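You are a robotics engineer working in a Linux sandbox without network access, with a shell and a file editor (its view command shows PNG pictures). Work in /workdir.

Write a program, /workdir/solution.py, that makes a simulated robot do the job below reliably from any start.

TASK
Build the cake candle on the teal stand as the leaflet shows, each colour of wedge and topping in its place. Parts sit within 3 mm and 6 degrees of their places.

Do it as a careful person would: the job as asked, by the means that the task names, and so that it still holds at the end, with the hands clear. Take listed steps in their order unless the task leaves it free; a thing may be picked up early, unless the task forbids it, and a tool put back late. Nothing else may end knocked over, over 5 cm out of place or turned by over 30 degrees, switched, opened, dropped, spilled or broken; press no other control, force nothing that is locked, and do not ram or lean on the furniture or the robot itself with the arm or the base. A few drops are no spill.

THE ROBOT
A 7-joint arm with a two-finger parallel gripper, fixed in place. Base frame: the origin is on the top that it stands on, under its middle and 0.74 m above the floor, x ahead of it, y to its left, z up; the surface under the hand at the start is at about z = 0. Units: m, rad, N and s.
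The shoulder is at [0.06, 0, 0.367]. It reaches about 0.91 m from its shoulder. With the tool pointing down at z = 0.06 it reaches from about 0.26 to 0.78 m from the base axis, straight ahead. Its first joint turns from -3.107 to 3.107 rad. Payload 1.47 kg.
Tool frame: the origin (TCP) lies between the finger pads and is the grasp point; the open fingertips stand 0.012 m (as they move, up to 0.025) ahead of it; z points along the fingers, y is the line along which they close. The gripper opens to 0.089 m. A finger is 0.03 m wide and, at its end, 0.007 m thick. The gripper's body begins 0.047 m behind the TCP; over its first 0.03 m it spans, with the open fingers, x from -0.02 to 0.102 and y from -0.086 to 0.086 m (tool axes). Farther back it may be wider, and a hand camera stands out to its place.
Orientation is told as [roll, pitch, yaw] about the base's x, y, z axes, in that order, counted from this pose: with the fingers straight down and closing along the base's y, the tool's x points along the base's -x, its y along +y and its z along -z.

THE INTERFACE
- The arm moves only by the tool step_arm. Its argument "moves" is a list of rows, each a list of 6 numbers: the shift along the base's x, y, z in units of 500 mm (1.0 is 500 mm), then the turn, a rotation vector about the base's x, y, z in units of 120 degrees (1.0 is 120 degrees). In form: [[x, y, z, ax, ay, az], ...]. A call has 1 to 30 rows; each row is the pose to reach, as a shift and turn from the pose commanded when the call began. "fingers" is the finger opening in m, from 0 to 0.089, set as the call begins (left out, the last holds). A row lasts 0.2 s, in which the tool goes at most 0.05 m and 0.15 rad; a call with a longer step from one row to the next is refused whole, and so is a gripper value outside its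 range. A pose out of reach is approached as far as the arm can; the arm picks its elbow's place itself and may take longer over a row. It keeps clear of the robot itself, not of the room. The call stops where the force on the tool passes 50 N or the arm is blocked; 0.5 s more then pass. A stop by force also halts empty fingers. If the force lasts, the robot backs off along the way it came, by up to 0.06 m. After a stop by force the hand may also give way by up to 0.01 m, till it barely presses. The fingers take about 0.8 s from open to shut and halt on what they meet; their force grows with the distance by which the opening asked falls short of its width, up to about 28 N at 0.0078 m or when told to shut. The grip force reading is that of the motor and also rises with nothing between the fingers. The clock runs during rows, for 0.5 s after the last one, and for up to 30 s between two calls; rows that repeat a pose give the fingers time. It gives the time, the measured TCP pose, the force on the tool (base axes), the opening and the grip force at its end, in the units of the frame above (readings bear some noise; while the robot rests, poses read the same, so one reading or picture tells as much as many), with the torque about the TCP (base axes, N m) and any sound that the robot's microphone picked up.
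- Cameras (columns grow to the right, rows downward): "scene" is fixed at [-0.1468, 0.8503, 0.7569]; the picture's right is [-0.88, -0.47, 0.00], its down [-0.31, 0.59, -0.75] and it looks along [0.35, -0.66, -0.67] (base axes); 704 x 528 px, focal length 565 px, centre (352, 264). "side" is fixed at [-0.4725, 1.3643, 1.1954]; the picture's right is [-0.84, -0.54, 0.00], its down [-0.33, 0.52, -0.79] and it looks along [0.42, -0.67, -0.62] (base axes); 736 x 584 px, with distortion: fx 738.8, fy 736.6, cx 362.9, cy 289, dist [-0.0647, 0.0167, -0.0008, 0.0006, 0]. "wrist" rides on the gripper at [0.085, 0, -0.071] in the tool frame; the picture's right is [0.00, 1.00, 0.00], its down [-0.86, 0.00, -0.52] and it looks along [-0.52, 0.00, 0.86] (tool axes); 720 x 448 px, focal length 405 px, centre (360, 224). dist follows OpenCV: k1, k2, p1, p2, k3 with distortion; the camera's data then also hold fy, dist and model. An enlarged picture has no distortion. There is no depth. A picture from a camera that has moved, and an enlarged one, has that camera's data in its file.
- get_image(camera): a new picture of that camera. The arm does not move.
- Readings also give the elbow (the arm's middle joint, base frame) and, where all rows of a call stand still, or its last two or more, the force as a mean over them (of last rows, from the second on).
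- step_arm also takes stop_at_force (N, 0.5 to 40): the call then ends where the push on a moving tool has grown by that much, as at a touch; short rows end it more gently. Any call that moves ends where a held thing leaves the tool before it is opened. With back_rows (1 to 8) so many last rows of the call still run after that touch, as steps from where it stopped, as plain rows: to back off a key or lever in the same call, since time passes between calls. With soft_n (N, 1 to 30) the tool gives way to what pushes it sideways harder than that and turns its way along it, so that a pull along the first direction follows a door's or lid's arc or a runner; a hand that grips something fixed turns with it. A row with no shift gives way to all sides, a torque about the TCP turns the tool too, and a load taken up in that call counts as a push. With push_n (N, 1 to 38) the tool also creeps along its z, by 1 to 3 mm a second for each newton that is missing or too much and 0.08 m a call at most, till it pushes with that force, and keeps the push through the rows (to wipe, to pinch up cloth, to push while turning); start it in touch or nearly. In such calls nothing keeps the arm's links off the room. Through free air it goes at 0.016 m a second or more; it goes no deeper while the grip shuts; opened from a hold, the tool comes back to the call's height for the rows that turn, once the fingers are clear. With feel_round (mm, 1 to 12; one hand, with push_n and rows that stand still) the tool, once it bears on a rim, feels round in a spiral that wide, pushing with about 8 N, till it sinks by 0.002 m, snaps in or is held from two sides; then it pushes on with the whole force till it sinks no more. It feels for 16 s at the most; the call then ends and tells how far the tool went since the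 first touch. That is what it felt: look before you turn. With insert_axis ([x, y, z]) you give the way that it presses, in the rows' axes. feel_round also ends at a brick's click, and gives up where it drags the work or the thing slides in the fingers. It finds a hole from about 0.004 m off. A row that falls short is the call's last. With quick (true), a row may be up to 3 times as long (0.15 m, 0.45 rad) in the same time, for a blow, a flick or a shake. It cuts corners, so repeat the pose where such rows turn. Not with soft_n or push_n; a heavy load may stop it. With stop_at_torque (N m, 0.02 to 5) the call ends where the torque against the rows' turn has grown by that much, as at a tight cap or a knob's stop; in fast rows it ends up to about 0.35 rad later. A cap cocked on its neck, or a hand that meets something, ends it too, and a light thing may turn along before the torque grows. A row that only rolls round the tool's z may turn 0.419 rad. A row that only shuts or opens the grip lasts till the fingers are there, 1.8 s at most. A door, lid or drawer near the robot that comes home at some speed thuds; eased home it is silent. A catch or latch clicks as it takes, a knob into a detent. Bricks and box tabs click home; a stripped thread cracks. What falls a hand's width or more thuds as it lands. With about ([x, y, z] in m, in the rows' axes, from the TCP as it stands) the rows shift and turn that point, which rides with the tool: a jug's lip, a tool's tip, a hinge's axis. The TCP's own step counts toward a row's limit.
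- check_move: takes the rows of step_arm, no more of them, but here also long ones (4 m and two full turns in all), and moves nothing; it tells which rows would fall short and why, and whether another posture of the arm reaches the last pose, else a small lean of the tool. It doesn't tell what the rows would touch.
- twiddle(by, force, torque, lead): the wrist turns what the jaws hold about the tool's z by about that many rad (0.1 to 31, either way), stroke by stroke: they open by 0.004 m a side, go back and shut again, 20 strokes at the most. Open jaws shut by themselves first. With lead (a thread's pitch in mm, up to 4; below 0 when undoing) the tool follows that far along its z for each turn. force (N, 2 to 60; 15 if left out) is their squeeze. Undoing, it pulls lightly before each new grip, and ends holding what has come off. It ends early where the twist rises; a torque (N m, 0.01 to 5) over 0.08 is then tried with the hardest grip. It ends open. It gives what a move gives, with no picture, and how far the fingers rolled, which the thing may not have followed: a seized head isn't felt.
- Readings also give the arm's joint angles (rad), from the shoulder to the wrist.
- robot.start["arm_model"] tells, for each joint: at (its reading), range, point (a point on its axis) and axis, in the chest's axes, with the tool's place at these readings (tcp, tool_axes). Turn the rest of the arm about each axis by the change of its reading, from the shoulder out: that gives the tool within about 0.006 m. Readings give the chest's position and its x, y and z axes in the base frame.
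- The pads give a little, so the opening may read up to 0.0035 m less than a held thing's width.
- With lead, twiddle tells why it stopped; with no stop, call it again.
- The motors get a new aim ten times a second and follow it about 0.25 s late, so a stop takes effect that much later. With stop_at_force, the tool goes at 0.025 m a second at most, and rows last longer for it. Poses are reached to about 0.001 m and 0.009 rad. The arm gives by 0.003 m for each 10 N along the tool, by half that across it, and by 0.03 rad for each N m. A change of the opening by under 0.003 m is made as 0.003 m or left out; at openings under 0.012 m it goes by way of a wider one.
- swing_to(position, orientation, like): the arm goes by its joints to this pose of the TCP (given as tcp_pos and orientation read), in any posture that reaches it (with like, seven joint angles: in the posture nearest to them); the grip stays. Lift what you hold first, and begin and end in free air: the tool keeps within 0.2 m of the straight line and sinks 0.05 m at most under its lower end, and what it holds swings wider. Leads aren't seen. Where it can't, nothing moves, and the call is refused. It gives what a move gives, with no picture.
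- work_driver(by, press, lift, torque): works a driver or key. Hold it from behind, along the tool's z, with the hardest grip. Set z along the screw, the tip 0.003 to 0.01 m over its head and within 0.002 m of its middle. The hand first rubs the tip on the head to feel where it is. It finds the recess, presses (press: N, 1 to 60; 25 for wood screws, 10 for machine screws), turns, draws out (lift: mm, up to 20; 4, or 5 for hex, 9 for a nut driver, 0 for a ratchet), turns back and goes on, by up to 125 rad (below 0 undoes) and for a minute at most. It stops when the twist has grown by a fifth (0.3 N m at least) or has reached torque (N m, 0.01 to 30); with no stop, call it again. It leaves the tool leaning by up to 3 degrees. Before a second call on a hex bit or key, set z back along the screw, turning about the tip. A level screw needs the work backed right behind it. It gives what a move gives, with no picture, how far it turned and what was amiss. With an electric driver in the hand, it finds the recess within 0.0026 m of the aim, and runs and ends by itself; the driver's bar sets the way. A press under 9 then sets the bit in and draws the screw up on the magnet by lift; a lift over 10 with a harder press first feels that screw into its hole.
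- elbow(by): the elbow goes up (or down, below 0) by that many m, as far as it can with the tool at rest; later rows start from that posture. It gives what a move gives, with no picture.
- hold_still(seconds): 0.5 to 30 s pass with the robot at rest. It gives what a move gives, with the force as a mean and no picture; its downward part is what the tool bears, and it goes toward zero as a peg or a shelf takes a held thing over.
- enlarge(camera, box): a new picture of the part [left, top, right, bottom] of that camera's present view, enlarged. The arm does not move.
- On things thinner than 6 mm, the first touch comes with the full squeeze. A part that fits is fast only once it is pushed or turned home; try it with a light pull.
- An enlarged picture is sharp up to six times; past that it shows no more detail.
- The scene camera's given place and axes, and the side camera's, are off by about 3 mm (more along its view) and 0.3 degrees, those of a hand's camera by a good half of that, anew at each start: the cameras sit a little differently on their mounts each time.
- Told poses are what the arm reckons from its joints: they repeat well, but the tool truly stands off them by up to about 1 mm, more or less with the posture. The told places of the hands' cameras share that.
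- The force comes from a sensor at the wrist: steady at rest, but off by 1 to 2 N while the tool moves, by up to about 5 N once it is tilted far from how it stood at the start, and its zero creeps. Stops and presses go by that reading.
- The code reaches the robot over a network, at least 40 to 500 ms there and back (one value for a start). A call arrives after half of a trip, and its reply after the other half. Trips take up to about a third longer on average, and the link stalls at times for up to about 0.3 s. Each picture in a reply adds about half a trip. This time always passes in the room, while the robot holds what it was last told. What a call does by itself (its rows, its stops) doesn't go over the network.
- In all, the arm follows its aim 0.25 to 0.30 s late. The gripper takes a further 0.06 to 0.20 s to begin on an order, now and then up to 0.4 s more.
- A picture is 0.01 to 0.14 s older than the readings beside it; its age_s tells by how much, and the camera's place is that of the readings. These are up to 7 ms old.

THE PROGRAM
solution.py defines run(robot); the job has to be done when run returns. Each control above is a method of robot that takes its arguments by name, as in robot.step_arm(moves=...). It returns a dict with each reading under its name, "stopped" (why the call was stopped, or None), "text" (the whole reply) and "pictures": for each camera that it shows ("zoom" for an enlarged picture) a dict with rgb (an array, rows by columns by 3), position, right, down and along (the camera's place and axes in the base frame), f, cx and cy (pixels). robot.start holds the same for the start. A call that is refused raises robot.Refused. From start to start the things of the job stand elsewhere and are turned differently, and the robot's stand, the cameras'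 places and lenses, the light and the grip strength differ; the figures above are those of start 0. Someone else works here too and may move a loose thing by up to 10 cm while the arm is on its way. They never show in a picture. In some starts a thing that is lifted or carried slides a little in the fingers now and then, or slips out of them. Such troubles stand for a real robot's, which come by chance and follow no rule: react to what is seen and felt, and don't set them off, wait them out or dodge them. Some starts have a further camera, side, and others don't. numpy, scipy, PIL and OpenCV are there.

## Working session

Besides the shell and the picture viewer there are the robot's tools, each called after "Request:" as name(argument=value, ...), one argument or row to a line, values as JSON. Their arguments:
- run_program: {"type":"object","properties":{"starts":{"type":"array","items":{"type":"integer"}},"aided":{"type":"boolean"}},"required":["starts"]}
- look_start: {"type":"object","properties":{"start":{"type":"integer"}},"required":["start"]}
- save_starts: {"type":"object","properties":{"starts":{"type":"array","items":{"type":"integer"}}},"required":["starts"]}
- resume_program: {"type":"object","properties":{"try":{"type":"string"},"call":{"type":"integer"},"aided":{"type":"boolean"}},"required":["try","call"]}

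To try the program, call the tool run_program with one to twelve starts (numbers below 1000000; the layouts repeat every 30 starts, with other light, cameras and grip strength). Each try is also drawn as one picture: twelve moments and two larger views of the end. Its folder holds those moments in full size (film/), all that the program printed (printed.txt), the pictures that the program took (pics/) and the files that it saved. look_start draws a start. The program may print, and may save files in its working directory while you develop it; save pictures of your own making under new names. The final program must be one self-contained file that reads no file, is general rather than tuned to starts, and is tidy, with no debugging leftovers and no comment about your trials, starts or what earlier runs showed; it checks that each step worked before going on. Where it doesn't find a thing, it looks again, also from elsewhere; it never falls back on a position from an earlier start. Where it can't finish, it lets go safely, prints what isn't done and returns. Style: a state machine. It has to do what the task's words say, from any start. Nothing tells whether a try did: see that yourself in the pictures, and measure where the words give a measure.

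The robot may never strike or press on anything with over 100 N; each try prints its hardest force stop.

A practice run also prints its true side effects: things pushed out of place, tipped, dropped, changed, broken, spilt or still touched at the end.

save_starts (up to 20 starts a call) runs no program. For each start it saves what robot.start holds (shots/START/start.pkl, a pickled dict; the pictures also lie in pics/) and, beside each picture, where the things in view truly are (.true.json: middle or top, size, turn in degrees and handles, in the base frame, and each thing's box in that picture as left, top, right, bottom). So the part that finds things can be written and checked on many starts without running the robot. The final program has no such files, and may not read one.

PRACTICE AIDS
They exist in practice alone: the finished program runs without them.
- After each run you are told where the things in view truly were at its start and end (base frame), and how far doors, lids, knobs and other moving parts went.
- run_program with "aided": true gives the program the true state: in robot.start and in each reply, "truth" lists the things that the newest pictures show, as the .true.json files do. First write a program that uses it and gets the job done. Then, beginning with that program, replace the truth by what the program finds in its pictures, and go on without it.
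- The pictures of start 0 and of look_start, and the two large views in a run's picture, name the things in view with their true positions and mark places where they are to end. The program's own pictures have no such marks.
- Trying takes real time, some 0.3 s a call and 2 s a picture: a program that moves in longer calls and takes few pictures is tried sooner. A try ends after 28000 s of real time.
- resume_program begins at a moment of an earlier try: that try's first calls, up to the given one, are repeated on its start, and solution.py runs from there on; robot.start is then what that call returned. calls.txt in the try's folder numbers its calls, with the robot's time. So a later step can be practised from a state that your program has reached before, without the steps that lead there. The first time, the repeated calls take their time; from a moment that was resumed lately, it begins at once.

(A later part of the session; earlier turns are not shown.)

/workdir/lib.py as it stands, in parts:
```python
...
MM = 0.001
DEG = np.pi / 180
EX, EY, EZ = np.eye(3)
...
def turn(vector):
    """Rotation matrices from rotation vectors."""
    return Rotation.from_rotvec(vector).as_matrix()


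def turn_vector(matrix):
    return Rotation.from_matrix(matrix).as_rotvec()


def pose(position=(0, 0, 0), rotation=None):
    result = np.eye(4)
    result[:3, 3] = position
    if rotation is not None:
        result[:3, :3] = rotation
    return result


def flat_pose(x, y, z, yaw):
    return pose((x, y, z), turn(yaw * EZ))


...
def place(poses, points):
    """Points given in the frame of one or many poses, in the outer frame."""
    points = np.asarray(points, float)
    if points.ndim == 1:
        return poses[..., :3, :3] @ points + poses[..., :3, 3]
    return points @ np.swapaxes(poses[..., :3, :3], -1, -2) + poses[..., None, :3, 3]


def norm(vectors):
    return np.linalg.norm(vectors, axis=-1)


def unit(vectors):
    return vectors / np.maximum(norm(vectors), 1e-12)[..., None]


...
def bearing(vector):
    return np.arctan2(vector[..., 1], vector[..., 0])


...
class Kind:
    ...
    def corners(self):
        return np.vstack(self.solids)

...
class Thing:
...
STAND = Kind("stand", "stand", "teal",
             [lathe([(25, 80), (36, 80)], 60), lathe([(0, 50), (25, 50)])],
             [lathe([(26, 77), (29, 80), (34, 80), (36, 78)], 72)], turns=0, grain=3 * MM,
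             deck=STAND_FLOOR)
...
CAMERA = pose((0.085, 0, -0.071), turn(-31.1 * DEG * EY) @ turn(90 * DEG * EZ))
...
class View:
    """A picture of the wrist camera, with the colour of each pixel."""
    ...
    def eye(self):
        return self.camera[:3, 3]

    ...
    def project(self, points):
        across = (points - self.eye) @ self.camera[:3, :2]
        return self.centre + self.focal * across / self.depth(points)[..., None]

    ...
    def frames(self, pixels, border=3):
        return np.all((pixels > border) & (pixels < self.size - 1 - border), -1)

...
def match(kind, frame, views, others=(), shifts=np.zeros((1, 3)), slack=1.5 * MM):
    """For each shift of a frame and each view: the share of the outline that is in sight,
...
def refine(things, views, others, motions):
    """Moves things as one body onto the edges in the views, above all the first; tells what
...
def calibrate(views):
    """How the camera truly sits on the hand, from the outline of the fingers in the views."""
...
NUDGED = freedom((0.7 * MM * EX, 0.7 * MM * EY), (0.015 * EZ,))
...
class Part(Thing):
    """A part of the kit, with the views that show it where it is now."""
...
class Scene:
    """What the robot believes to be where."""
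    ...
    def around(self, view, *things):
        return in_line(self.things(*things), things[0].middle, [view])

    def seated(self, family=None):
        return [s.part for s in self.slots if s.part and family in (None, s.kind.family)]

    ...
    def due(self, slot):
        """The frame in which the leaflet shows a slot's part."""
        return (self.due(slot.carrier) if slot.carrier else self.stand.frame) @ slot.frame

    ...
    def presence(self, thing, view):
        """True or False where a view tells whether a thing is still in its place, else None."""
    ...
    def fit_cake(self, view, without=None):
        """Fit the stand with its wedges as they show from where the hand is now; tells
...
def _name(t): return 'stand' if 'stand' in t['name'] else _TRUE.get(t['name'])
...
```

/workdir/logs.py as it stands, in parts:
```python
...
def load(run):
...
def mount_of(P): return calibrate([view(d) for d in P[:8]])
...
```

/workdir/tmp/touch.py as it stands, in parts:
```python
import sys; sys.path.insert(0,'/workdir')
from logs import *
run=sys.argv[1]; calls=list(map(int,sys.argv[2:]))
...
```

Request:
run_program(
  starts=[228,222],
  aided=true,
)

```text
start 228: the program ran to its end; ended at 833 s after 427 calls; force stops 0; side effects: none; picture: runs/023_start228/film.png
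truly, at the start (base frame, m): pink wax cake wedge middle [0.439, -0.333, 0.024], turned -61.0 degrees; wax strawberry middle [0.656, -0.397, 0.018], turned -9.0 degrees; brown wax cake wedge middle [0.354, -0.09, 0.024], turned -76.0 degrees; wax cream swirl middle [0.43, 0.064, 0.017], turned -12.0 degrees; yellow wax cake wedge middle [0.323, -0.337, 0.024], turned 36.0 degrees; wax blueberry middle [0.57, -0.177, 0.009], turned -51.0 degrees; pink wax cake wedge middle [0.697, -0.3, 0.024], turned -144.0 degrees; wax strawberry middle [0.616, -0.344, 0.018], turned -143.0 degrees; brown wax cake wedge middle [0.257, 0.048, 0.024], turned 116.0 degrees; wax cream swirl middle [0.526, -0.319, 0.017], turned -138.0 degrees; yellow wax cake wedge middle [0.87, -0.22, 0.024], turned 88.0 degrees; wax blueberry middle [0.566, -0.27, 0.013], turned -3.0 degrees; cream centre candle middle [0.332, 0.149, 0.045], turned -139.0 degrees; purple wax flower middle [0.375, -0.243, 0.007], turned -163.0 degrees; leaflet middle [0.718, 0.025, 0.133], turned -48.0 degrees; teal cake stand middle [0.488, -0.177, 0.018], turned -45.0 degrees
truly, at the end (base frame, m): pink wax cake wedge middle [0.521, -0.143, 0.054], turned 45.0 degrees; wax strawberry middle [0.525, -0.139, 0.079], turned -68.0 degrees; brown wax cake wedge middle [0.477, -0.132, 0.054], turned 105.0 degrees; wax cream swirl middle [0.476, -0.127, 0.078], turned 63.0 degrees; yellow wax cake wedge middle [0.533, -0.188, 0.054], turned -15.0 degrees; wax blueberry middle [0.54, -0.19, 0.074], turned -28.0 degrees; pink wax cake wedge middle [0.456, -0.209, 0.054], turned -135.0 degrees; wax strawberry middle [0.452, -0.214, 0.079], turned -173.0 degrees; brown wax cake wedge middle [0.501, -0.221, 0.054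], turned -75.0 degrees; wax cream swirl middle [0.502, -0.226, 0.078], turned 119.0 degrees; yellow wax cake wedge middle [0.444, -0.165, 0.054], turned 165.0 degrees; wax blueberry middle [0.438, -0.164, 0.074], turned 28.0 degrees; cream centre candle middle [0.489, -0.177, 0.075], turned 147.0 degrees; purple wax flower middle [0.489, -0.175, 0.105], turned 74.0 degrees; teal cake stand middle [0.488, -0.177, 0.018], turned -45.0 degrees; topping rack middle [0.728, -0.219, 0.009], turned -45.0 degrees
The brown wedge slipped out of the fingers.
The cake is built.

start 222: the program ran to its end; ended at 825 s after 352 calls; force stops 0; side effects: none; picture: runs/023_start222/film.png
truly, at the start (base frame, m): pink wax cake wedge middle [0.748, 0.339, 0.024], turned 13.0 degrees; wax strawberry middle [0.22, 0.078, 0.018], turned -135.0 degrees; brown wax cake wedge middle [0.396, 0.358, 0.024], turned 157.0 degrees; wax cream swirl middle [0.295, 0.056, 0.017], turned 175.0 degrees; yellow wax cake wedge middle [0.522, 0.467, 0.024], turned -135.0 degrees; wax blueberry middle [0.349, -0.015, 0.013], turned -8.0 degrees; pink wax cake wedge middle [0.228, -0.129, 0.024], turned 64.0 degrees; wax strawberry middle [0.613, 0.281, 0.018], turned -76.0 degrees; brown wax cake wedge middle [0.566, 0.126, 0.024], turned 25.0 degrees; wax cream swirl middle [0.307, 0.26, 0.017], turned -73.0 degrees; yellow wax cake wedge middle [0.392, 0.072, 0.024], turned -105.0 degrees; wax blueberry middle [0.303, 0.327, 0.013], turned -69.0 degrees; cream centre candle middle [0.641, 0.374, 0.045], turned -149.0 degrees; purple wax flower middle [0.196, 0.13, 0.007], turned -63.0 degrees; topping rack middle [0.417, -0.021, 0.009], turned -135.0 degrees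; leaflet middle [0.672, -0.008, 0.133], turned -135.0 degrees
truly, at the end (base frame, m): pink wax cake wedge middle [0.427, 0.252, 0.054], turned 136.0 degrees; wax strawberry middle [0.497, 0.182, 0.079], turned -15.0 degrees; brown wax cake wedge middle [0.505, 0.23, 0.054], turned 15.0 degrees; wax cream swirl middle [0.51, 0.231, 0.078], turned -125.0 degrees; yellow wax cake wedge middle [0.448, 0.173, 0.054], turned -105.0 degrees; wax blueberry middle [0.473, 0.269, 0.074], turned -101.0 degrees; pink wax cake wedge middle [0.493, 0.187, 0.054], turned -45.0 degrees; wax strawberry middle [0.423, 0.256, 0.079], turned 14.0 degrees; brown wax cake wedge middle [0.415, 0.207, 0.054], turned -165.0 degrees; wax cream swirl middle [0.409, 0.205, 0.078], turned -59.0 degrees; yellow wax cake wedge middle [0.471, 0.264, 0.054], turned 75.0 degrees; wax blueberry middle [0.447, 0.167, 0.074], turned -114.0 degrees; cream centre candle middle [0.46, 0.219, 0.075], turned -178.0 degrees; purple wax flower middle [0.459, 0.22, 0.105], turned 45.0 degrees; teal cake stand middle [0.46, 0.219, 0.018], turned -135.0 degrees; topping rack middle [0.417, -0.021, 0.009], turned -135.0 degrees
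The cake is built.
```

```bash
cd /workdir; cat > tmp/remeasure.py <<'E'
import sys,glob,json; sys.path.insert(0,'/workdir')
from lib import *
run=sys.argv[1]; cx,cy,Y=map(float,sys.argv[2:5]); first=int(sys.argv[5]); ks=list(map(int,sys.argv[6:]))
fs=sorted(glob.glob(f'runs/{run}/pics/*_wrist.json'))
def view(f,op,mount=np.eye(4)):
    p=json.load(open(f)); p['rgb']=cv2.imread(f[:-4]+'png')[...,::-1]
    cam=pose(p['position'],turn(turn_vector(np.array([p[k] for k in('right','down','along')]).T)))
    return View(p,mount,cam@np.linalg.inv(CAMERA),op)
fs=[f for f in fs if not f.split('/')[-1].startswith('000')]
mount=calibrate([view(f,o) for f,o in zip(fs[:7],(.0888,.0888,.048,.02,.0888,.0888,.0888))])
print(np.round(mount[:3,3]/MM,1))
for f in fs:
    n=int(f.split('/')[-1][:3])
    if n<first: continue
    v=view(f,0.045,mount); s=Scene(); s.stand=Thing(STAND,flat_pose(cx*MM,cy*MM,0,Y*DEG))
    if not v.frames(v.project(s.stand.middle),40) or norm(v.eye-s.stand.middle)>.42: continue
    for slot in s.slots:
        p=Part(slot.kind,s.due(slot))
        if s.presence(p,v) is not False and (slot.kind.family=='wedge' or s.presence(p,v)): slot.part=p; s.parts.append(p)
    if not s.fit_cake(v): continue
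    refine([s.stand],[v],s.around(v,s.stand),NUDGED[:,:2]); out=[]
    for k in ks:
        slot=s.slots[k]; p=slot.part
        if not p or not s.presence(p,v): out.append('-'); continue
        for _ in range(2): q=refine([p],[v],s.around(v,p),NUDGED)
        d=s.due(slot); out.append('%s %s q%.2f'%(p.kind.name[:5],np.round((p.frame-d)[:3,3]@d[:3,:2]/MM,1),q))
    r=v.eye-s.stand.middle
    print(n,'d%.0f lean%.0f b%.0f'%(norm(r)/MM,np.arccos(unit(r)[2])/DEG,bearing(r)/DEG),*out,sep=' | ')
E
python3 tmp/remeasure.py 021_start228 487.9 -176.8 -45 100 6 7; python3 tmp/remeasure.py 021_start222 459.6 219.2 -135 180 8 9
```

```text
[-1.  -0.2 -1.3]
100 | d198 lean28 b-74 | - | -
108 | d255 lean37 b-4 | - | -
120 | d204 lean31 b108 | - | -
128 | d253 lean37 b56 | pink  [ 0.9 -0. ] q0.87 | -
140 | d201 lean31 b169 | - | -
148 | d253 lean37 b93 | pink  [ 0.9 -0.2] q0.85 | -
218 | d230 lean15 b131 | pink  [ 0.5 -0. ] q0.81 | -
224 | d228 lean14 b136 | pink  [0.9 0.4] q0.82 | -
230 | d228 lean14 b135 | pink  [0.9 0.4] q0.84 | -
237 | d228 lean14 b136 | pink  [0.8 0.4] q0.84 | -
243 | d228 lean14 b140 | pink  [0.7 0.5] q0.84 | -
249 | d228 lean14 b140 | pink  [0.7 0.5] q0.83 | -
256 | d228 lean14 b141 | pink  [0.7 0.5] q0.83 | -
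273 | d351 lean72 b-109 | - | -
281 | d179 lean43 b-127 | pink  [ 0.4 -0.2] q0.76 | -
287 | d178 lean42 b-127 | pink  [ 0.5 -0.3] q0.78 | -
294 | d178 lean43 b-128 | pink  [ 0.2 -0.4] q0.76 | -
297 | d347 lean73 b-109 | - | -
303 | d347 lean73 b-109 | - | -
306 | d349 lean72 b-109 | - | -
314 | d179 lean42 b-127 | pink  [ 0.4 -0.3] q0.77 | -
321 | d178 lean43 b-128 | pink  [ 0.2 -0.3] q0.76 | -
324 | d348 lean74 b-109 | - | -
330 | d349 lean73 b-109 | - | -
333 | d348 lean72 b-109 | - | -
342 | d180 lean42 b-127 | pink  [ 0.2 -0.3] q0.76 | -
349 | d252 lean37 b176 | pink  [ 0.9 -0.2] q0.91 | -
361 | d222 lean23 b75 | pink  [0.7 0.1] q0.83 | -
368 | d240 lean26 b90 | pink  [ 0.5 -0.1] q0.82 | -
371 | d222 lean68 b39 | pink  [0.3 0.3] q0.71 | -
375 | d221 lean67 b-38 | pink  [0.6 0.1] q0.94 | -
378 | d241 lean69 b-18 | pink  [0.7 0.4] q0.81 | -
383 | d191 lean64 b61 | pink  [-0.2  0. ] q0.75 | -
408 | d379 lean77 b-114 | - | -
420 | d228 lean23 b-56 | pink  [0.7 0.3] q0.56 | -
427 | d280 lean34 b-24 | pink  [0.8 0.1] q0.83 | -
441 | d229 lean37 b-126 | - | -
449 | d284 lean33 b-125 | pink  [1.1 0.2] q0.68 | -
453 | d310 lean72 b-82 | - | -
463 | d231 lean37 b-83 | - | -
471 | d283 lean34 b-84 | pink  [0.7 0.3] q0.78 | -
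485 | d188 lean10 b-134 | pink  [0.2 0.1] q0.93 | -
492 | d284 lean34 b34 | pink  [ 0.7 -0.3] q0.84 | straw [ 2.3 -0.5] q0.75
509 | d229 lean37 b105 | pink  [0.8 0.3] q0.62 | straw [2.  0.2] q0.73
516 | d282 lean34 b115 | pink  [ 0.9 -0.1] q0.81 | straw [ 1.7 -0.4] q0.82
531 | d187 lean10 b-16 | pink  [0.1 0.1] q0.86 | straw [ 0.3 -0.1] q0.58
538 | d275 lean32 b-164 | pink  [ 0.8 -0.5] q0.76 | straw [ 1.1 -0.5] q0.51
549 | d232 lean22 b-73 | pink  [2.3 0.3] q0.75 | straw [ 1.5 -0.6] q0.33
556 | d278 lean22 b-120 | pink  [ 1.4 -0.2] q0.95 | straw [ 2.3 -0.4] q0.79
559 | d261 lean30 b-119 | pink  [ 1.4 -0.2] q0.94 | straw [ 1.1 -0.2] q0.71
561 | d263 lean31 b60 | pink  [ 0.8 -0.1] q0.79 | straw [ 2.1 -0.2] q0.72
563 | d353 lean0 b-96 | pink  [ 0.4 -0.6] q0.80 | straw [ 1.5 -0.7] q0.78
[ 1.5 -0.4  0.3]
187 | d179 lean43 b142 | - | -
195 | d252 lean37 b85 | brown [0.6 0.2] q0.70 | -
208 | d222 lean23 b163 | - | -
216 | d240 lean26 b179 | brown [0.4 0. ] q0.85 | -
235 | d217 lean45 b155 | - | -
243 | d282 lean33 b144 | brown [0.1 0.3] q0.79 | -
246 | d289 lean65 b-176 | - | -
257 | d187 lean12 b-21 | - | -
265 | d276 lean32 b-135 | brown [0.  0.1] q0.92 | -
268 | d328 lean68 b135 | brown [0.5 0.5] q0.50 | -
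280 | d231 lean37 b-105 | - | -
288 | d279 lean34 b-116 | brown [0.3 0.1] q0.71 | -
295 | d257 lean56 b-1 | brown [-1.3  0.3] q0.70 | -
303 | d230 lean37 b-46 | brown [0.3 0.1] q0.56 | -
310 | d283 lean34 b-56 | brown [ 0.7 -0.1] q0.85 | -
318 | d368 lean70 b-130 | - | -
343 | d281 lean34 b5 | brown [0.7 1.3] q0.75 | cream [0.1 1.4] q0.50
358 | d186 lean10 b-107 | brown [0.2 1.6] q0.74 | cream [0.5 0.5] q0.27
366 | d279 lean34 b85 | brown [1.  1.4] q0.71 | cream [1.3 0.8] q0.56
377 | d209 lean29 b134 | brown [1. 2.] q0.81 | cream [1.2 2.1] q0.45
385 | d278 lean22 b119 | brown [0.9 1.1] q0.78 | cream [1.7 0.8] q0.53
387 | d261 lean30 b119 | brown [0.6 1.4] q0.76 | cream [1.3 1.2] q0.48
389 | d262 lean31 b-60 | brown [1.1 1.8] q0.87 | cream [0.7 2.2] q0.49
391 | d351 lean1 b-22 | brown [0.6 0.4] q0.84 | cream [1.6 1.2] q0.58
```

```bash
cd /workdir; cat > tmp/meas.py <<'E'
import sys,glob; sys.path.insert(0,'/workdir')
from logs import *
def exact(st):
    a=np.radians(st['yaw']); R=turn(a*EZ)[:2,:2]; c=R@(np.round(R.T@np.array(st['centre'][:2])/.01)*.01)
    return c if norm(c-st['centre'][:2])<.0008 else np.array(st['centre'][:2])
rows=[]
for run in sys.argv[2:]:
    P=[d for d in load(run) if d['cam']=='wrist']; mount=mount_of(P); st=next(t for d in P for t in d['truth'] if 'stand' in t['name']); c=exact(st)
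    tr=open(f'runs/{run}/trace.txt').read().split('\n'); state={}; cur=None
    import re
    marks=[(int(l.split()[0]),l.split()[-1]) for l in tr if re.match(r'\s*\d+ p\d+ +\d+s -- ',l)]
    for d in P:
        S=[m for n,m in marks if n<d['n']]
        if not S or S[-1] not in('CHECK','REVIEW','RETIRE','DONE'): continue
        v=view(d,mount); s=Scene(); s.stand=Thing(STAND,flat_pose(*c,0,st['yaw']*DEG)); true={}
        if not v.frames(v.project(s.stand.middle),30) or norm(v.eye-s.stand.middle)>.42: continue
        for slot in s.slots:
            due=s.due(slot); mid=place(due,(slot.kind.corners.min(0)+slot.kind.corners.max(0))/2)
            for t in d['truth']:
                if _name(t)==slot.kind.name and norm(t['centre']-mid)<.005:
                    slot.part=Part(slot.kind,due); s.parts.append(slot.part); true[slot]=(np.array(t['centre'])-mid)@due[:3,:2]/MM
        if len(s.seated('wedge'))<6 or not s.fit_cake(v): continue
        refine([s.stand],[v],s.around(v,s.stand),NUDGED[:,:2])
        for k,slot in enumerate(s.slots):
            p=slot.part
            if not p or not s.presence(p,v): continue
            for _ in range(2): q=refine([p],[v],s.around(v,p),NUDGED)
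            due=s.due(slot); r=(v.eye-p.middle)@due[:3,:3]
            rows.append(dict(run=run,n=d['n'],state=S[-1],k=k,kind=p.kind.name,m=(p.frame-due)[:3,3]@due[:3,:2]/MM,t=true[slot],q=q,ray=r))
pickle.dump(rows,open(sys.argv[1],'wb'))
E
sed -i 's/^from logs import \*/from logs import *\nfrom lib import _name/' tmp/meas.py
R=$(cd runs; ls -d 019_* 018_* 023_*); A=$(echo "$R" | awk 'NR%2'); B=$(echo "$R" | awk 'NR%2==0'); time (python3 tmp/meas.py tmp/m1.pkl $A & python3 tmp/meas.py tmp/m2.pkl $B; wait)
cat > tmp/meas2.py <<'E'
import pickle,numpy as np
R=pickle.load(open('tmp/m1.pkl','rb'))+pickle.load(open('tmp/m2.pkl','rb'))
for kind in sorted({r['kind'] for r in R}):
  for lo,hi in((0,18),(18,34),(34,60)):
    S=[r for r in R if r['kind']==kind and lo<=np.degrees(np.arccos(r['ray'][2]/np.linalg.norm(r['ray'])))<hi]
    if len(S)<5: continue
    e=np.array([r['m']-r['t'] for r in S]); u=np.array([r['ray'][:2]/np.linalg.norm(r['ray'][:2]) for r in S])
    al=(e*u).sum(1); ac=e[:,0]*u[:,1]-e[:,1]*u[:,0]
    print('%-12s lean%2d-%2d n%3d'%(kind,lo,hi,len(S)),'rad,tan',e.mean(0).round(2),e.std(0).round(2),'toward %.2f±%.2f across %.2f±%.2f'%(al.mean(),al.std(),ac.mean(),ac.std()),'true',np.mean([r['t'] for r in S],0).round(2))
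E
python3 tmp/meas2.py
```

```text
blueberry    lean 0-18 n 87 rad,tan [0.42 0.02] [0.59 0.45] toward -0.44±0.57 across 0.02±0.45 true [-0.41 -0.03]
blueberry    lean18-34 n110 rad,tan [ 0.3  -0.02] [0.38 0.49] toward -0.05±0.56 across -0.03±0.40 true [-0.38 -0.03]
blueberry    lean34-60 n126 rad,tan [ 0.33 -0.09] [0.41 0.44] toward -0.33±0.44 across 0.03±0.42 true [-0.4   0.01]
brown wedge  lean 0-18 n 86 rad,tan [-0.24  0.02] [0.34 0.78] toward 0.30±0.28 across -0.06±0.77 true [-0.24  0.1 ]
brown wedge  lean18-34 n203 rad,tan [0.21 0.05] [0.36 0.54] toward 0.05±0.49 across -0.08±0.47 true [-0.17  0.15]
brown wedge  lean34-60 n262 rad,tan [0.03 0.01] [0.43 0.48] toward 0.10±0.46 across 0.01±0.43 true [-0.18  0.17]
candle       lean18-34 n 57 rad,tan [ 0.02 -0.22] [0.49 0.53] toward -0.29±0.47 across 0.01±0.52 true [0.12 0.61]
candle       lean34-60 n162 rad,tan [-0.04 -0.12] [0.38 0.46] toward 0.11±0.43 across -0.01±0.42 true [0.14 0.5 ]
cream swirl  lean 0-18 n 85 rad,tan [0.82 0.19] [0.46 0.64] toward -0.87±0.36 across 0.20±0.64 true [-0.33  0.05]
cream swirl  lean18-34 n102 rad,tan [ 0.2  -0.12] [0.5  0.62] toward -0.36±0.41 across 0.31±0.55 true [-0.35  0.06]
cream swirl  lean34-60 n177 rad,tan [ 0.6  -0.07] [0.58 0.54] toward -0.49±0.51 across 0.25±0.65 true [-0.43  0.14]
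flower       lean 0-18 n 40 rad,tan [-0.2  -0.07] [0.32 0.48] toward 0.03±0.43 across -0.17±0.41 true [0.07 0.65]
flower       lean18-34 n 26 rad,tan [-0.   -0.51] [0.41 0.83] toward -0.58±0.71 across -0.13±0.51 true [-0.15  0.95]
flower       lean34-60 n 45 rad,tan [-0.09 -0.14] [0.39 0.49] toward 0.02±0.44 across -0.02±0.48 true [0.1 0.6]
pink wedge   lean 0-18 n 99 rad,tan [-0.08  0.02] [0.49 0.5 ] toward 0.03±0.48 across -0.03±0.52 true [-0.27  0.17]
pink wedge   lean18-34 n211 rad,tan [0.1 0. ] [0.49 0.43] toward -0.04±0.47 across -0.07±0.45 true [-0.31  0.21]
pink wedge   lean34-60 n246 rad,tan [ 0.02 -0.03] [0.53 0.41] toward 0.09±0.49 across -0.05±0.44 true [-0.28  0.21]
strawberry   lean 0-18 n 94 rad,tan [ 0.45 -0.04] [0.42 0.41] toward -0.32±0.53 across -0.03±0.41 true [-0.24  0.19]
strawberry   lean18-34 n102 rad,tan [ 0.61 -0.15] [0.47 0.44] toward 0.58±0.50 across 0.00±0.46 true [-0.31  0.2 ]
strawberry   lean34-60 n198 rad,tan [ 0.27 -0.1 ] [0.51 0.46] toward -0.02±0.53 across -0.06±0.53 true [-0.42  0.19]
yellow wedge lean 0-18 n 95 rad,tan [0.01 0.05] [0.59 0.4 ] toward 0.07±0.59 across 0.03±0.41 true [-0.35 -0.03]
yellow wedge lean18-34 n232 rad,tan [0.14 0.03] [0.45 0.46] toward -0.05±0.46 across -0.03±0.46 true [-0.41 -0.04]
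yellow wedge lean34-60 n227 rad,tan [0.01 0.05] [0.44 0.42] toward 0.03±0.44 across 0.02±0.42 true [-0.35  0.  ]
real	3m13.346s
user	6m20.698s
sys	0m1.246s
```

```bash
cd /workdir && cat build.sh && ./build.sh final && cmp solution.py tmp/final_a.py && echo SAME && wc -l solution.py src/*
```

```text
#!/bin/bash
# build.sh: lib.py + dev solution.py ; build.sh final: clean solution.py ; build.sh drop: dev + drop practice
cd /workdir; cat src/m[0-9]*.py src/dev_wrap.py > lib.py
if [ "$1" = final ]; then cat src/m[0-9]*.py | grep -v '#D$' > solution.py; elif [ "$1" = drop ]; then cat lib.py src/dev_drop.py > solution.py; else cp lib.py solution.py; fi
python3 -m py_compile solution.py
SAME
  2539 solution.py
    26 src/dev_drop.py
    53 src/dev_wrap.py
   421 src/m1_shapes.py
   167 src/m2_arm.py
   340 src/m3_view.py
   397 src/m4_find.py
   384 src/m5_plan.py
   403 src/m6_scene.py
   455 src/m7_job.py
  5185 total
```

```bash
cd /workdir && sed -n 1,600p solution.py
```

```text
"""Build the wax cake candle on its stand.

The program is a state machine (class Job).  It finds the parts with the wrist
camera by fitting their shapes to the pictures, plans each transfer against a
model of the hand, the arm and the table, and looks at every part again before
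it is gripped, before it is set down and after it is let go.
Lengths are metres, angles radians, poses 4 x 4 matrices in the base frame.
"""
import enum
import functools
import itertools
from dataclasses import dataclass, field

import cv2
import numpy as np
from scipy import ndimage
from scipy.linalg import block_diag
from scipy.spatial import ConvexHull, KDTree
from scipy.spatial.transform import Rotation

MM = 0.001
DEG = np.pi / 180
EX, EY, EZ = np.eye(3)


# ---------------------------------------------------------------- geometry

def turn(vector):
    """Rotation matrices from rotation vectors."""
    return Rotation.from_rotvec(vector).as_matrix()


def turn_vector(matrix):
    return Rotation.from_matrix(matrix).as_rotvec()


def pose(position=(0, 0, 0), rotation=None):
    result = np.eye(4)
    result[:3, 3] = position
    if rotation is not None:
        result[:3, :3] = rotation
    return result


def flat_pose(x, y, z, yaw):
    return pose((x, y, z), turn(yaw * EZ))


def shifted(poses, shift):
    result = np.array(poses)
    result[..., :3, 3] += shift
    return result


def twist(frame, centre, motion):
    """A frame after a shift and a turn about a centre, six numbers in all."""
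    rotation = turn(motion[3:])
    return pose(centre + motion[:3] - rotation @ centre, rotation) @ frame


def place(poses, points):
    """Points given in the frame of one or many poses, in the outer frame."""
    points = np.asarray(points, float)
    if points.ndim == 1:
        return poses[..., :3, :3] @ points + poses[..., :3, 3]
    return points @ np.swapaxes(poses[..., :3, :3], -1, -2) + poses[..., None, :3, 3]


def norm(vectors):
    return np.linalg.norm(vectors, axis=-1)


def unit(vectors):
    return vectors / np.maximum(norm(vectors), 1e-12)[..., None]


def heading(angle):
    return np.array([np.cos(angle), np.sin(angle), 0.0])


def bearing(vector):
    return np.arctan2(vector[..., 1], vector[..., 0])


def wrap(angle, period=2 * np.pi):
    return (angle + period / 2) % period - period / 2


def yaw_of(frame):
    return bearing(frame[..., :3, 0])


def tilt_of(frame):
    return np.arccos(np.clip(frame[..., 2, 2], -1, 1))


def angle_between(first, second):
    """How far two frames are turned from each other."""
    return norm(turn_vector(first[:3, :3].T @ second[:3, :3]))


def swivel(start, end):
    """The smallest rotation that takes one direction to another."""
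    axis = np.cross(start, end)
    return turn(unit(axis) * np.arctan2(norm(axis), start @ end))


def tipped(rotation, tilt):
    """A rotation after the shortest turn that brings its z to a tilt."""
    return turn((tilt - tilt_of(rotation)) * unit(np.cross(EZ, rotation[:, 2]))) @ rotation


def box(xs, ys, zs):
    """Corners of a box given in millimetres."""
    return np.array(list(itertools.product(xs, ys, zs)), float) * MM


def prism(outline, low, high):
    """Corners of an upright prism given in millimetres."""
    return np.array([(x, y, z) for z in (low, high) for x, y in outline]) * MM


def lathe(profile, sides=20, centre=(0, 0)):
    """Corners of a turned shape from (height, radius) pairs in millimetres."""
    return np.array([(centre[0] + r * np.cos(a), centre[1] + r * np.sin(a), z)
                     for z, r in profile for a in circle(sides)]) * MM


def bands(outline, heights):
    """Points on level lines round an upright prism given in millimetres, each with the
    direction of its line and that of its face."""
    rows = []
    for start, end in itertools.pairwise(np.array([*outline, outline[0]])):
        along, count = unit(np.r_[end - start, 0]), max(int(norm(end - start) / 3), 1)
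        facing = np.cross(along, EZ) * np.sign(np.cross(along, EZ)[:2] @ start)
        rows += [(np.r_[start + (end - start) * (k + 0.5) / count, z] * MM, along, facing)
                 for k in range(count) for z in heights]
    return np.array(rows)


def patches(outline, heights):
    """Small patches that tile an upright prism given in millimetres, cut at some heights:
    their middles, and their outward normals, as long as their shares of the area."""
    outline, rows = np.array(outline), []
    for start, end in zip(outline, np.roll(outline, -1, 0)):
        count = int(norm(end - start) / 7) + 1
        facing = np.cross(np.r_[end - start, 0], EZ) / count
        facing *= np.sign(facing[:2] @ start)
        rows += [(np.r_[start + (end - start) * (k + 0.5) / count, (low + high) / 2],
                  facing * (high - low))
                 for k in range(count) for low, high in itertools.pairwise(heights)]
    cells = square(36, 6)
    rows += [(cell + height * EZ, way * 36 * EZ) for height, way in ((0, -1), (heights[-1], 1))
             for cell in cells[outside(footprint(outline), cells) < 0]]
    middles, normals = np.swapaxes(rows, 0, 1)
    return middles * MM, normals / norm(normals).sum()


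def chunks(count, size):
    return [slice(start, start + size) for start in range(0, count, size)]


def grid(*axes):
    """All points whose coordinates come from the given lists."""
    return np.stack(np.meshgrid(*axes, indexing="ij"), -1).reshape(-1, len(axes))


def span(reach, step):
    count = round(reach / step)
    return np.arange(-count, count + 1) * step


def square(reach, step):
    return grid(span(reach, step), span(reach, step), [0])


def circle(count):
    return np.arange(count) * 2 * np.pi / count


def footprint(points):
    """The sides of the smallest convex patch of table under the points."""
    return ConvexHull(points[:, :2]).equations


def outside(sides, points):
    """How far points lie outside the sides of a footprint."""
    return (points[..., :2] @ sides[:, :2].T + sides[:, 2]).max(-1)


def skin(corners, step):
    """Points about a step apart on the surface of a convex piece."""
    points = []
    for a, b, c in corners[ConvexHull(corners).simplices]:
        count = int(max(norm(a - b), norm(b - c), norm(c - a)) / step * 1.5) + 2
        shares = grid(*[np.linspace(0, 1, count)] * 2)
        points.append(a + shares[shares.sum(1) < 1.001] @ [b - a, c - a])
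    points = np.vstack([corners] + points)
    return points[np.unique(np.round(points / step), axis=0, return_index=True)[1]]


# ---------------------------------------------------------------- the kit

@dataclass(eq=False)
class Kind:
    """A sort of thing.  Its frame has z up its axis and the origin at its foot."""
    name: str
    family: str
    colour: str
    solids: list        # convex pieces that make up its bulk
    painted: list       # convex pieces, or flat faces, that show its colour
    holes: tuple = ()   # flat circles that show dark
    lines: np.ndarray = None    # bands that show on its sides
    facets: tuple = None        # patches that tile a block
    rests: tuple = ()   # rotation vectors of the ways it can lie on a table
    turns: int = 1      # how many times a turn about its axis repeats it; 0 if round
    count: int = 1
    grain: float = 2 * MM
    deck: float = None  # the height at which other things can lie on it
    sockets: tuple = ()     # the mouths of its holes for pegs
    waist: tuple = None     # a topping's height and width where it is widest

    def corners(self):
        return np.vstack(self.solids)

    def middle(self):
        return (self.solids[0].min(0) + self.solids[0].max(0)) / 2

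    def radius(self):
        return norm(self.corners - self.middle).max()

    def walls(self):
        return [np.unique(ConvexHull(s).equations.round(6), axis=0) for s in self.solids]

    def cloud(self):
        return np.vstack([skin(solid, self.grain) for solid in self.solids])

    def tumbled(self, frame):
        """Whether it is a block whose top is no longer what shows best."""
        return self.facets is not None and tilt_of(frame) > 20 * DEG

    def coat(self, frame):
        """The pieces that show its colour in a frame."""
        return self.solids[:1] if self.tumbled(frame) else self.painted

    def fall(self, rotation):
        """How far it is from standing; a wedge on its flank has to be turned twice."""
        return tilt_of(rotation) + (self.family == "wedge") * abs(rotation[2, 1])

    def laid(self, rotation):
        """A rotation after the shortest turns that stand it up and lay it in each of its rests."""
        rests = [np.zeros(3), *self.rests]
        if self.family == "wedge":
            return [swivel(rotation @ turn(rest)[2], EZ) @ rotation for rest in rests]
        return [tipped(rotation, norm(rest)) for rest in rests]

    def settled(self, rotation):
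        """The nearest rotation in which it rests on a level."""
        return min(self.laid(rotation), key=lambda laid: angle_between(laid, rotation))

    def resting(self, spot, rotation, height=0.0):
        """The frame in which it is turned so and lies with its middle over a spot."""
        origin = np.r_[spot[:2], 0] - rotation @ self.middle
        origin[2] = height - (self.corners @ rotation[2]).min()
        return pose(origin, rotation)

    def nested(self, socket, rotation):
        """The frame in which a topping so turned has its peg, or else its belly, in a hole."""
        rise = -(self.solids[0] @ rotation[2]).min()
        if tilt_of(rotation) < 55 * DEG:
            along = -(rise + SOCKET_CHAMFER) / rotation[2, 2]
        else:
            along, rise = self.waist[0] * MM, rise - SOCKET_CHAMFER
        return pose(socket + np.r_[-along * rotation[:2, 2], rise], rotation)

    def twin(self, frame, like):
        """Of the frames in which it looks as it does in one, the nearest to another."""
        rest = frame[:3, :3].T @ like[:3, :3]
        spin = np.arctan2(rest[1, 0] - rest[0, 1], rest[0, 0] + rest[1, 1])
        if self.turns:
            spin -= wrap(spin, 2 * np.pi / self.turns)
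        return frame @ flat_pose(0, 0, 0, spin)


@dataclass(eq=False)
class Thing:
    kind: Kind
    frame: np.ndarray

    @property
    def middle(self):
        return place(self.frame, self.kind.middle)

    @property
    def upright(self):
        return tilt_of(self.frame) < 25 * DEG

    @property
    def level(self):
        return place(self.frame, self.kind.corners)[:, 2].min()

    @property
    def deck(self):
        """The level at which things can lie on it, if they can."""
        return self.frame[2, 3] + self.kind.deck if self.kind.deck and self.upright else None

    @property
    def sockets(self):
        return [place(self.frame, socket) for socket in self.kind.sockets] if self.upright else []

    def differs(self, other):
        """Whether another thing is tilted otherwise or lies at another height."""
        rolled = self.kind.family == "wedge" and self.frame[2, :3] @ other.frame[2, :3] < 0.9
        return (rolled or self.frame[:3, 2] @ other.frame[:3, 2] < 0.9
                or abs(self.middle[2] - other.middle[2]) > 5 * MM)

    def covers(self, points, margin):
        """Whether points lie over or under its bulk."""
        return outside(footprint(place(self.frame, self.kind.solids[0])), points) < margin

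    def holds(self, points):
        """Whether each point lies inside the thing."""
        local = place(np.linalg.inv(self.frame), points)
        return np.any([(local @ walls[:, :3].T + walls[:, 3]).max(-1) < 0
                       for walls in self.kind.walls], 0)


def screened(eye, things, points):
    """Whether any of the things stands between an eye and each point."""
    hidden = np.zeros(len(points), bool)
    for thing in things:
        inverse = np.linalg.inv(thing.frame)
        start, ends = place(inverse, eye), place(inverse, points)
        near = norm(np.cross(unit(ends - start), thing.kind.middle - start)) < thing.kind.radius
        for walls in thing.kind.walls if near.any() else ():
            outside = walls[:, :3] @ start + walls[:, 3] - 0.7 * MM
            rate = (ends[near] - start) @ walls[:, :3].T + 1e-12
            enter = np.where(rate < 0, -outside / rate, 0).max(1)
            leave = np.where(rate > 0, -outside / rate, 1).min(1)
            hidden[near] |= enter < np.minimum(leave, 1 - 2 * MM / norm(ends[near] - start))
    return hidden


WEDGE_RADIUS = 46.4 * MM
WEDGE_OUTLINE = [(-23.8, -9.5), (-23.8, 9.5), (-22.0, 11.3)] + [
    (71 * np.cos(a) - 46.8, 71 * np.sin(a)) for a in np.linspace(27.6, -27.6, 9) * DEG
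] + [(-22.0, -11.3)]
WEDGE_STRIPES = (10.8, 15.8, 25.8, 29.3)
WEDGE_HOLE = np.array([6.0, 0, 40]) * MM
WEDGE_RESTS = (-90 * DEG * heading(30 * DEG), 90 * DEG * heading(-30 * DEG),
               90 * DEG * EY, -90 * DEG * EY, 169.5 * DEG * EY)
SOCKET_CHAMFER = 1.6 * MM
PEG_LENGTH = 8.9 * MM
PEG = lathe([(0, 2.5), (1, 3.4), (9.5, 3.4)], 12)
STRAWBERRY = lathe([(8.9, 7.5), (11, 10), (15, 11.3), (19, 11.3), (24.2, 10.4), (28.7, 8.3),
                    (32.2, 5.8), (34.4, 3), (35, 1)])
BLUEBERRY = lathe([(8.8, 5), (9.8, 7), (12, 8.8), (15, 9.9), (17.8, 10.2), (20.6, 9.9),
                   (23.6, 8.6), (26.4, 6), (27.4, 3.5)])
SWIRL = lathe([(8.8, 9.2), (12.6, 11.6), (19.6, 10.5), (24.6, 7.5), (29, 3.9), (33, 1)], 16)
CANDLE_SEAT = 68.3 * MM
PETALS = [lathe([(0, 7.5), (11.8, 7.5), (13, 6.3)], 14, 10 * heading(a)[:2]) for a in circle(6)]


def tilts(*degrees):
    return tuple(d * DEG * EY for d in degrees)


def wedge_kind(colour):
    return Kind(colour + " wedge", "wedge", colour,
                [prism(WEDGE_OUTLINE, 0, 40), lathe([(40, 1.2), (47, 1.2)], 6, (-14.5, 0))],
                [prism(0.985 * np.array(WEDGE_OUTLINE), 39.6, 39.6)],
                [lathe([(38.4, 4.2)], 16, (6, 0))],
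                bands(WEDGE_OUTLINE, (0, *WEDGE_STRIPES)),
                patches(WEDGE_OUTLINE, sorted([0, 5.4, 20.8, 34.6, 40, *WEDGE_STRIPES])),
                WEDGE_RESTS, count=2, deck=WEDGE_HOLE[2], sockets=[WEDGE_HOLE])


def topping_kind(name, colour, body, waist, rests):
    return Kind(name, "topping", colour, [body, PEG], [body, PEG], rests=rests, turns=0, count=2,
                waist=waist)


KINDS = {kind.name: kind for kind in (
    wedge_kind("pink"), wedge_kind("brown"), wedge_kind("yellow"),
    Kind("candle", "candle", "white",
         [lathe([(0, 21), (68.3, 21)], 28), lathe([(68.3, 1.3), (90, 1.3)], 6)],
         [lathe([(68.3, 19.6)], 36)], (), bands([20.3 * heading(a)[:2] for a in circle(120)], (0,)),
         patches([21 * heading(a)[:2] for a in circle(20)], np.linspace(0, 68.3, 13)),
         tilts(90), turns=0, deck=CANDLE_SEAT),
    topping_kind("strawberry", "red", STRAWBERRY, (18, 22.9), tilts(122)),
    topping_kind("blueberry", "blue", BLUEBERRY, (17.8, 20), tilts(82, 127)),
    topping_kind("cream swirl", "white", SWIRL, (15.5, 23.4), tilts(53, 93, 128)),
    Kind("flower", "flower", "purple", [np.vstack(PETALS)],
         PETALS + [lathe([(0, 12), (13, 12)], 6)], [lathe([(11.4, 2.5)], 12)],
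         rests=(90 * DEG * EX,), turns=6),
)}

STAND_FLOOR = 30 * MM
STAND = Kind("stand", "stand", "teal",
             [lathe([(25, 80), (36, 80)], 60), lathe([(0, 50), (25, 50)])],
             [lathe([(26, 77), (29, 80), (34, 80), (36, 78)], 72)], turns=0, grain=3 * MM,
             deck=STAND_FLOOR)
RACK_HOLES = np.array([(x, 0, 18) for x in range(-125, 126, 50)]) * MM
RACK_BAR = box((-150, 150), (-20, 20), (0, 18))
RACK = Kind("rack", "rack", "rack", [RACK_BAR], [RACK_BAR[1::2]],
            [lathe([(-1.6, 4.2)], 16) + hole for hole in RACK_HOLES], turns=2, grain=3 * MM,
            deck=RACK_HOLES[0, 2], sockets=RACK_HOLES)
LEAFLET_FACE = np.array([(x, y, z) for x in (-210, 210) for y, z in ((0, 5), (141, 265))]) * MM
LEAFLET = Kind("leaflet", "leaflet", "white",
               [np.vstack([LEAFLET_FACE, box((-210, 210), (0, 193), (0,))])], [LEAFLET_FACE],
               grain=5 * MM)
WALL_BEHIND_LEAFLET = 0.19
ROBOT = Kind("robot", "robot", "black",
             [box((-140, 140), (-130, 213), (70, 100)), lathe([(0, 90), (70, 90)], 20, (60, 0)),
              lathe([(100, 68), (440, 68)], 16, (60, 0)),
              lathe([(100, 35), (900, 35)], 10, (-100, 170))], [], grain=6 * MM, deck=0.1)


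# ---------------------------------------------------------------- the arm

TOOL_DOWN = np.diag([-1.0, 1.0, -1.0])
FULLY_OPEN = 0.089
CAMERA = pose((0.085, 0, -0.071), turn(-31.1 * DEG * EY) @ turn(90 * DEG * EZ))


def fingertip(opening):
    """How far the fingertips stand ahead of the TCP."""
    return np.sqrt(0.0547 ** 2 - ((opening - 0.017) / 2) ** 2) - 0.0292


def finger_kind(side):
    """One finger's rubber, plate and backing, from the middle of its tip's inner edge."""
    pieces = []
    for half, end, corner, faces in ((13.9, -1.6, 1.5, (0.1, 2.1)), (15.7, -0.6, 3, (2.1, 7.3)),
                                     (8.5, -9.3, 3.5, (5, 13.7))):
        arc = [(half - corner * (1 - np.cos(a)), end - corner * (1 - np.sin(a)))
               for a in np.linspace(0, 90 * DEG, 4)] + [(half, -40)]
        pieces.append(np.array([(way * x, side * y, z) for x, z in arc for way in (1, -1)
                                for y in faces]) * MM)
    return Kind("finger", "finger", "black", pieces, pieces)


FINGERS = {side: finger_kind(side) for side in (1, -1)}


def fingers_at(tool, opening):
    return [Thing(kind, tool @ pose((0, side * opening / 2, fingertip(opening))))
            for side, kind in FINGERS.items()]


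def links_at(tool, opening):
    """The knuckles and links behind the fingers, as the hand's camera sees them."""
    heel = np.array([0, opening / 2, fingertip(opening)])
    corners = np.vstack([heel + box((-11, 13), (5, 22), (-27, -48)),
                         box((-11, 13), (0, 12), (-40, -65)) + (42 * MM + 0.36 * opening) * EY])
    return [Thing(Kind("link", "finger", "black", [corners * (1, side, 1)], []), tool)
            for side in (1, -1)]


class Kinematics:
    """Forward and inverse kinematics for many postures at once."""

    def __init__(self, start):
        model = start["arm_model"]
        chest = pose(start["chest position"], np.array(start["chest axes"]).T)
        self.at = np.array(model["at"])
        self.limits = np.array(model["range"])
        self.points = place(chest, model["point"])
        self.axes = unit(np.array(model["axis"]) @ chest[:3, :3].T)
        self.tool = chest @ pose(model["tcp"], np.array(model["tool_axes"]).T)
        self.shoulder = self.points[1]

    def forward(self, joints):
        """Tool poses, and a point and the direction of each joint's axis."""
        count = len(joints)
        link = np.tile(np.eye(4), (count, 1, 1))
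        points, axes = np.empty((2, count, 7, 3))
        for j in range(7):
            points[:, j] = place(link, self.points[j])
            axes[:, j] = link[:, :3, :3] @ self.axes[j]
            spin = turn((joints[:, j, None] - self.at[j]) * self.axes[j])
            link[:, :3, :3] = link[:, :3, :3] @ spin
            link[:, :3, 3] = points[:, j] - link[:, :3, :3] @ self.points[j]
        return link @ self.tool, points, axes

    def solve(self, goals, seeds=None):
        """Elbow-up postures for tool poses, and which of them reach their pose."""
        if seeds is None:
            joints = np.tile([0, 0.6, 0, 1.9, 0, 0.7, 0], (len(goals), 1))
            joints[:, 0] = bearing(place(goals, (0, 0, -0.25)) - self.shoulder)
            rest = np.swapaxes(self.forward(joints)[0][:, :3, :3], 1, 2) @ goals[:, :3, :3]
            joints[:, 6] = np.arctan2(rest[:, 1, 0] - rest[:, 0, 1], rest[:, 0, 0] + rest[:, 1, 1])
        else:
            joints = np.array(seeds)
        low, high = self.limits[:6].T + [[0.1], [-0.1]]
        low[3] = 0.45
        upright = np.array([0, 0, 1, 0, 0.15, 0, 0])
        for pull in [3e-3] * 6 + [3e-4] * 6 + [1e-5] * 4:
            tool, points, axes = self.forward(joints)
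            error = np.hstack([goals[:, :3, 3] - tool[:, :3, 3], 0.3 * turn_vector(
                goals[:, :3, :3] @ np.swapaxes(tool[:, :3, :3], 1, 2))])
            slopes = np.concatenate([np.cross(axes, tool[:, None, :3, 3] - points), 0.3 * axes], 2)
            normal = slopes @ np.swapaxes(slopes, 1, 2) + np.diag(pull * (upright + 0.3))
            push = slopes @ error[..., None] - (pull * upright * joints)[..., None]
            step = np.linalg.solve(normal, push)[..., 0]
            joints += step / np.maximum(np.abs(step).max(1, keepdims=True) / 0.5, 1)
            joints[:, :6] = np.clip(joints[:, :6], low, high)
        if seeds is None:
            joints[:, 6] = wrap(joints[:, 6])
        good = (norm(error) < 1.5 * MM) & (np.abs(joints[:, 6]) < self.limits[6, 1] - 0.15)
        return joints, good & (joints[:, 5] > -1.2) & (joints[:, 5] < 2.4)


class Arm:
    """Moves the robot and keeps its latest readings."""

    def __init__(self, robot):
        self.robot = robot
        self.kinematics = Kinematics(robot.start)
        self._read(robot.start)
        self.aim = self.tool.copy()

    def _read(self, reply):
        rotation = Rotation.from_euler("xyz", reply["orientation"]).as_matrix() @ TOOL_DOWN
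        self.tool = pose(reply["tcp_pos"], rotation)
        self.joints = np.array(reply["joint angles"])
        self.opening = reply["opening"]
        self.stopped = reply["stopped"]
        self.bumped = "force" in (self.stopped or "") or "block" in (self.stopped or "")
        self.emptied = "left the tool" in (self.stopped or "")

    def _arrive(self, reply, goal):
        self._read(reply)
        arrived = not self.stopped and norm(self.tool[:3, 3] - goal[:3, 3]) < 4 * MM
        self.aim = goal.copy() if arrived else self.tool.copy()
        return arrived

    def swing(self, goal, joints, splits=3):
        """Go by the joints to a pose, in shorter legs where a long one is refused; tells
        whether the tool got there."""
        angles = Rotation.from_matrix(goal[:3, :3] @ TOOL_DOWN).as_euler("xyz")
        try:
            reply = self.robot.swing_to(position=goal[:3, 3].tolist(),
                                        orientation=angles.tolist(), like=joints.tolist())
        except self.robot.Refused:
            if not splits or np.abs(joints - self.joints).max() < 0.25:
                return self.slide(goal)
            halfway = (self.joints + joints) / 2
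            return (self.swing(self.kinematics.forward(halfway[None])[0][0], halfway, splits - 1)
                    and self.swing(goal, joints, splits - 1))
        return self._arrive(reply, goal)

    def follow(self, tools, **options):
        """Go through poses, one a row; tells whether the tool got to the last."""
        rows = [np.r_[(tool - self.aim)[:3, 3] / 0.5,
                      turn_vector(tool[:3, :3] @ self.aim[:3, :3].T) / (120 * DEG)].tolist()
                for tool in tools]
        try:
            return self._arrive(self.robot.step_arm(moves=rows, **options), tools[-1])
        except self.robot.Refused:
            return False

    def slide(self, goal, speed=0.1, rests=0, **options):
        """Go straight to a pose; tells whether the tool got there."""
        motion = np.r_[(goal - self.aim)[:3, 3], turn_vector(goal[:3, :3] @ self.aim[:3, :3].T)]
        count = int(np.clip(np.ceil(max(norm(motion[:3]) / (0.2 * speed), norm(motion[3:]) / 0.1)),
                            1, 30 - rests))
        return self.follow([twist(self.aim, self.aim[:3, 3], motion * min(k / count, 1))
                            for k in range(1, count + rests + 1)], **options)

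    def lower(self, goal, way, touch, beyond=0.0):
        """Come slowly down a way to a pose, or a little beyond, till the tool meets something;
        tells how far short of the pose it ended."""
        back = unit(way)
        halt = shifted(goal, 12 * MM * back)
        if self.slide(halt, 0.02, stop_at_force=touch):
            offset = halt @ np.linalg.inv(self.tool)
            self.slide(offset @ shifted(goal, -beyond * back), 0.006, stop_at_force=touch)
        return (self.tool - goal)[:3, 3] @ back

    def fingers(self, opening):
        return self.slide(self.aim, rests=2, fingers=float(np.clip(opening, 0, FULLY_OPEN)))


# ---------------------------------------------------------------- pictures

# Each colour is a line from lit to shaded in (log R/G, log G/B, log G), counted
# from the colour of the table in the same picture, with its spread about that line.
SHADES = {
    "wood": (0.030, [(-0.03, -0.06, 0.3), (0, 0, 0), (0.05, 0.12, -0.5), (0.08, 0.17, -1.2),
                     (0, 0, -1.2), (0, 0, 0)]),
    "rack": (0.025, [(0.06, 0.02, 0.15), (0.15, 0.19, -0.55), (0.2, 0.24, -1.1)]),
    "white": (0.035, [(-0.14, -0.3, 0.5), (-0.09, -0.19, 0.2), (-0.04, -0.11, -0.4),
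                      (-0.11, -0.25, -0.6), (-0.11, -0.25, 0.1)]),
    "black": (0.055, [(-0.15, -0.33, -0.8), (-0.08, -0.2, -1.6), (0, -0.15, -3)]),
```

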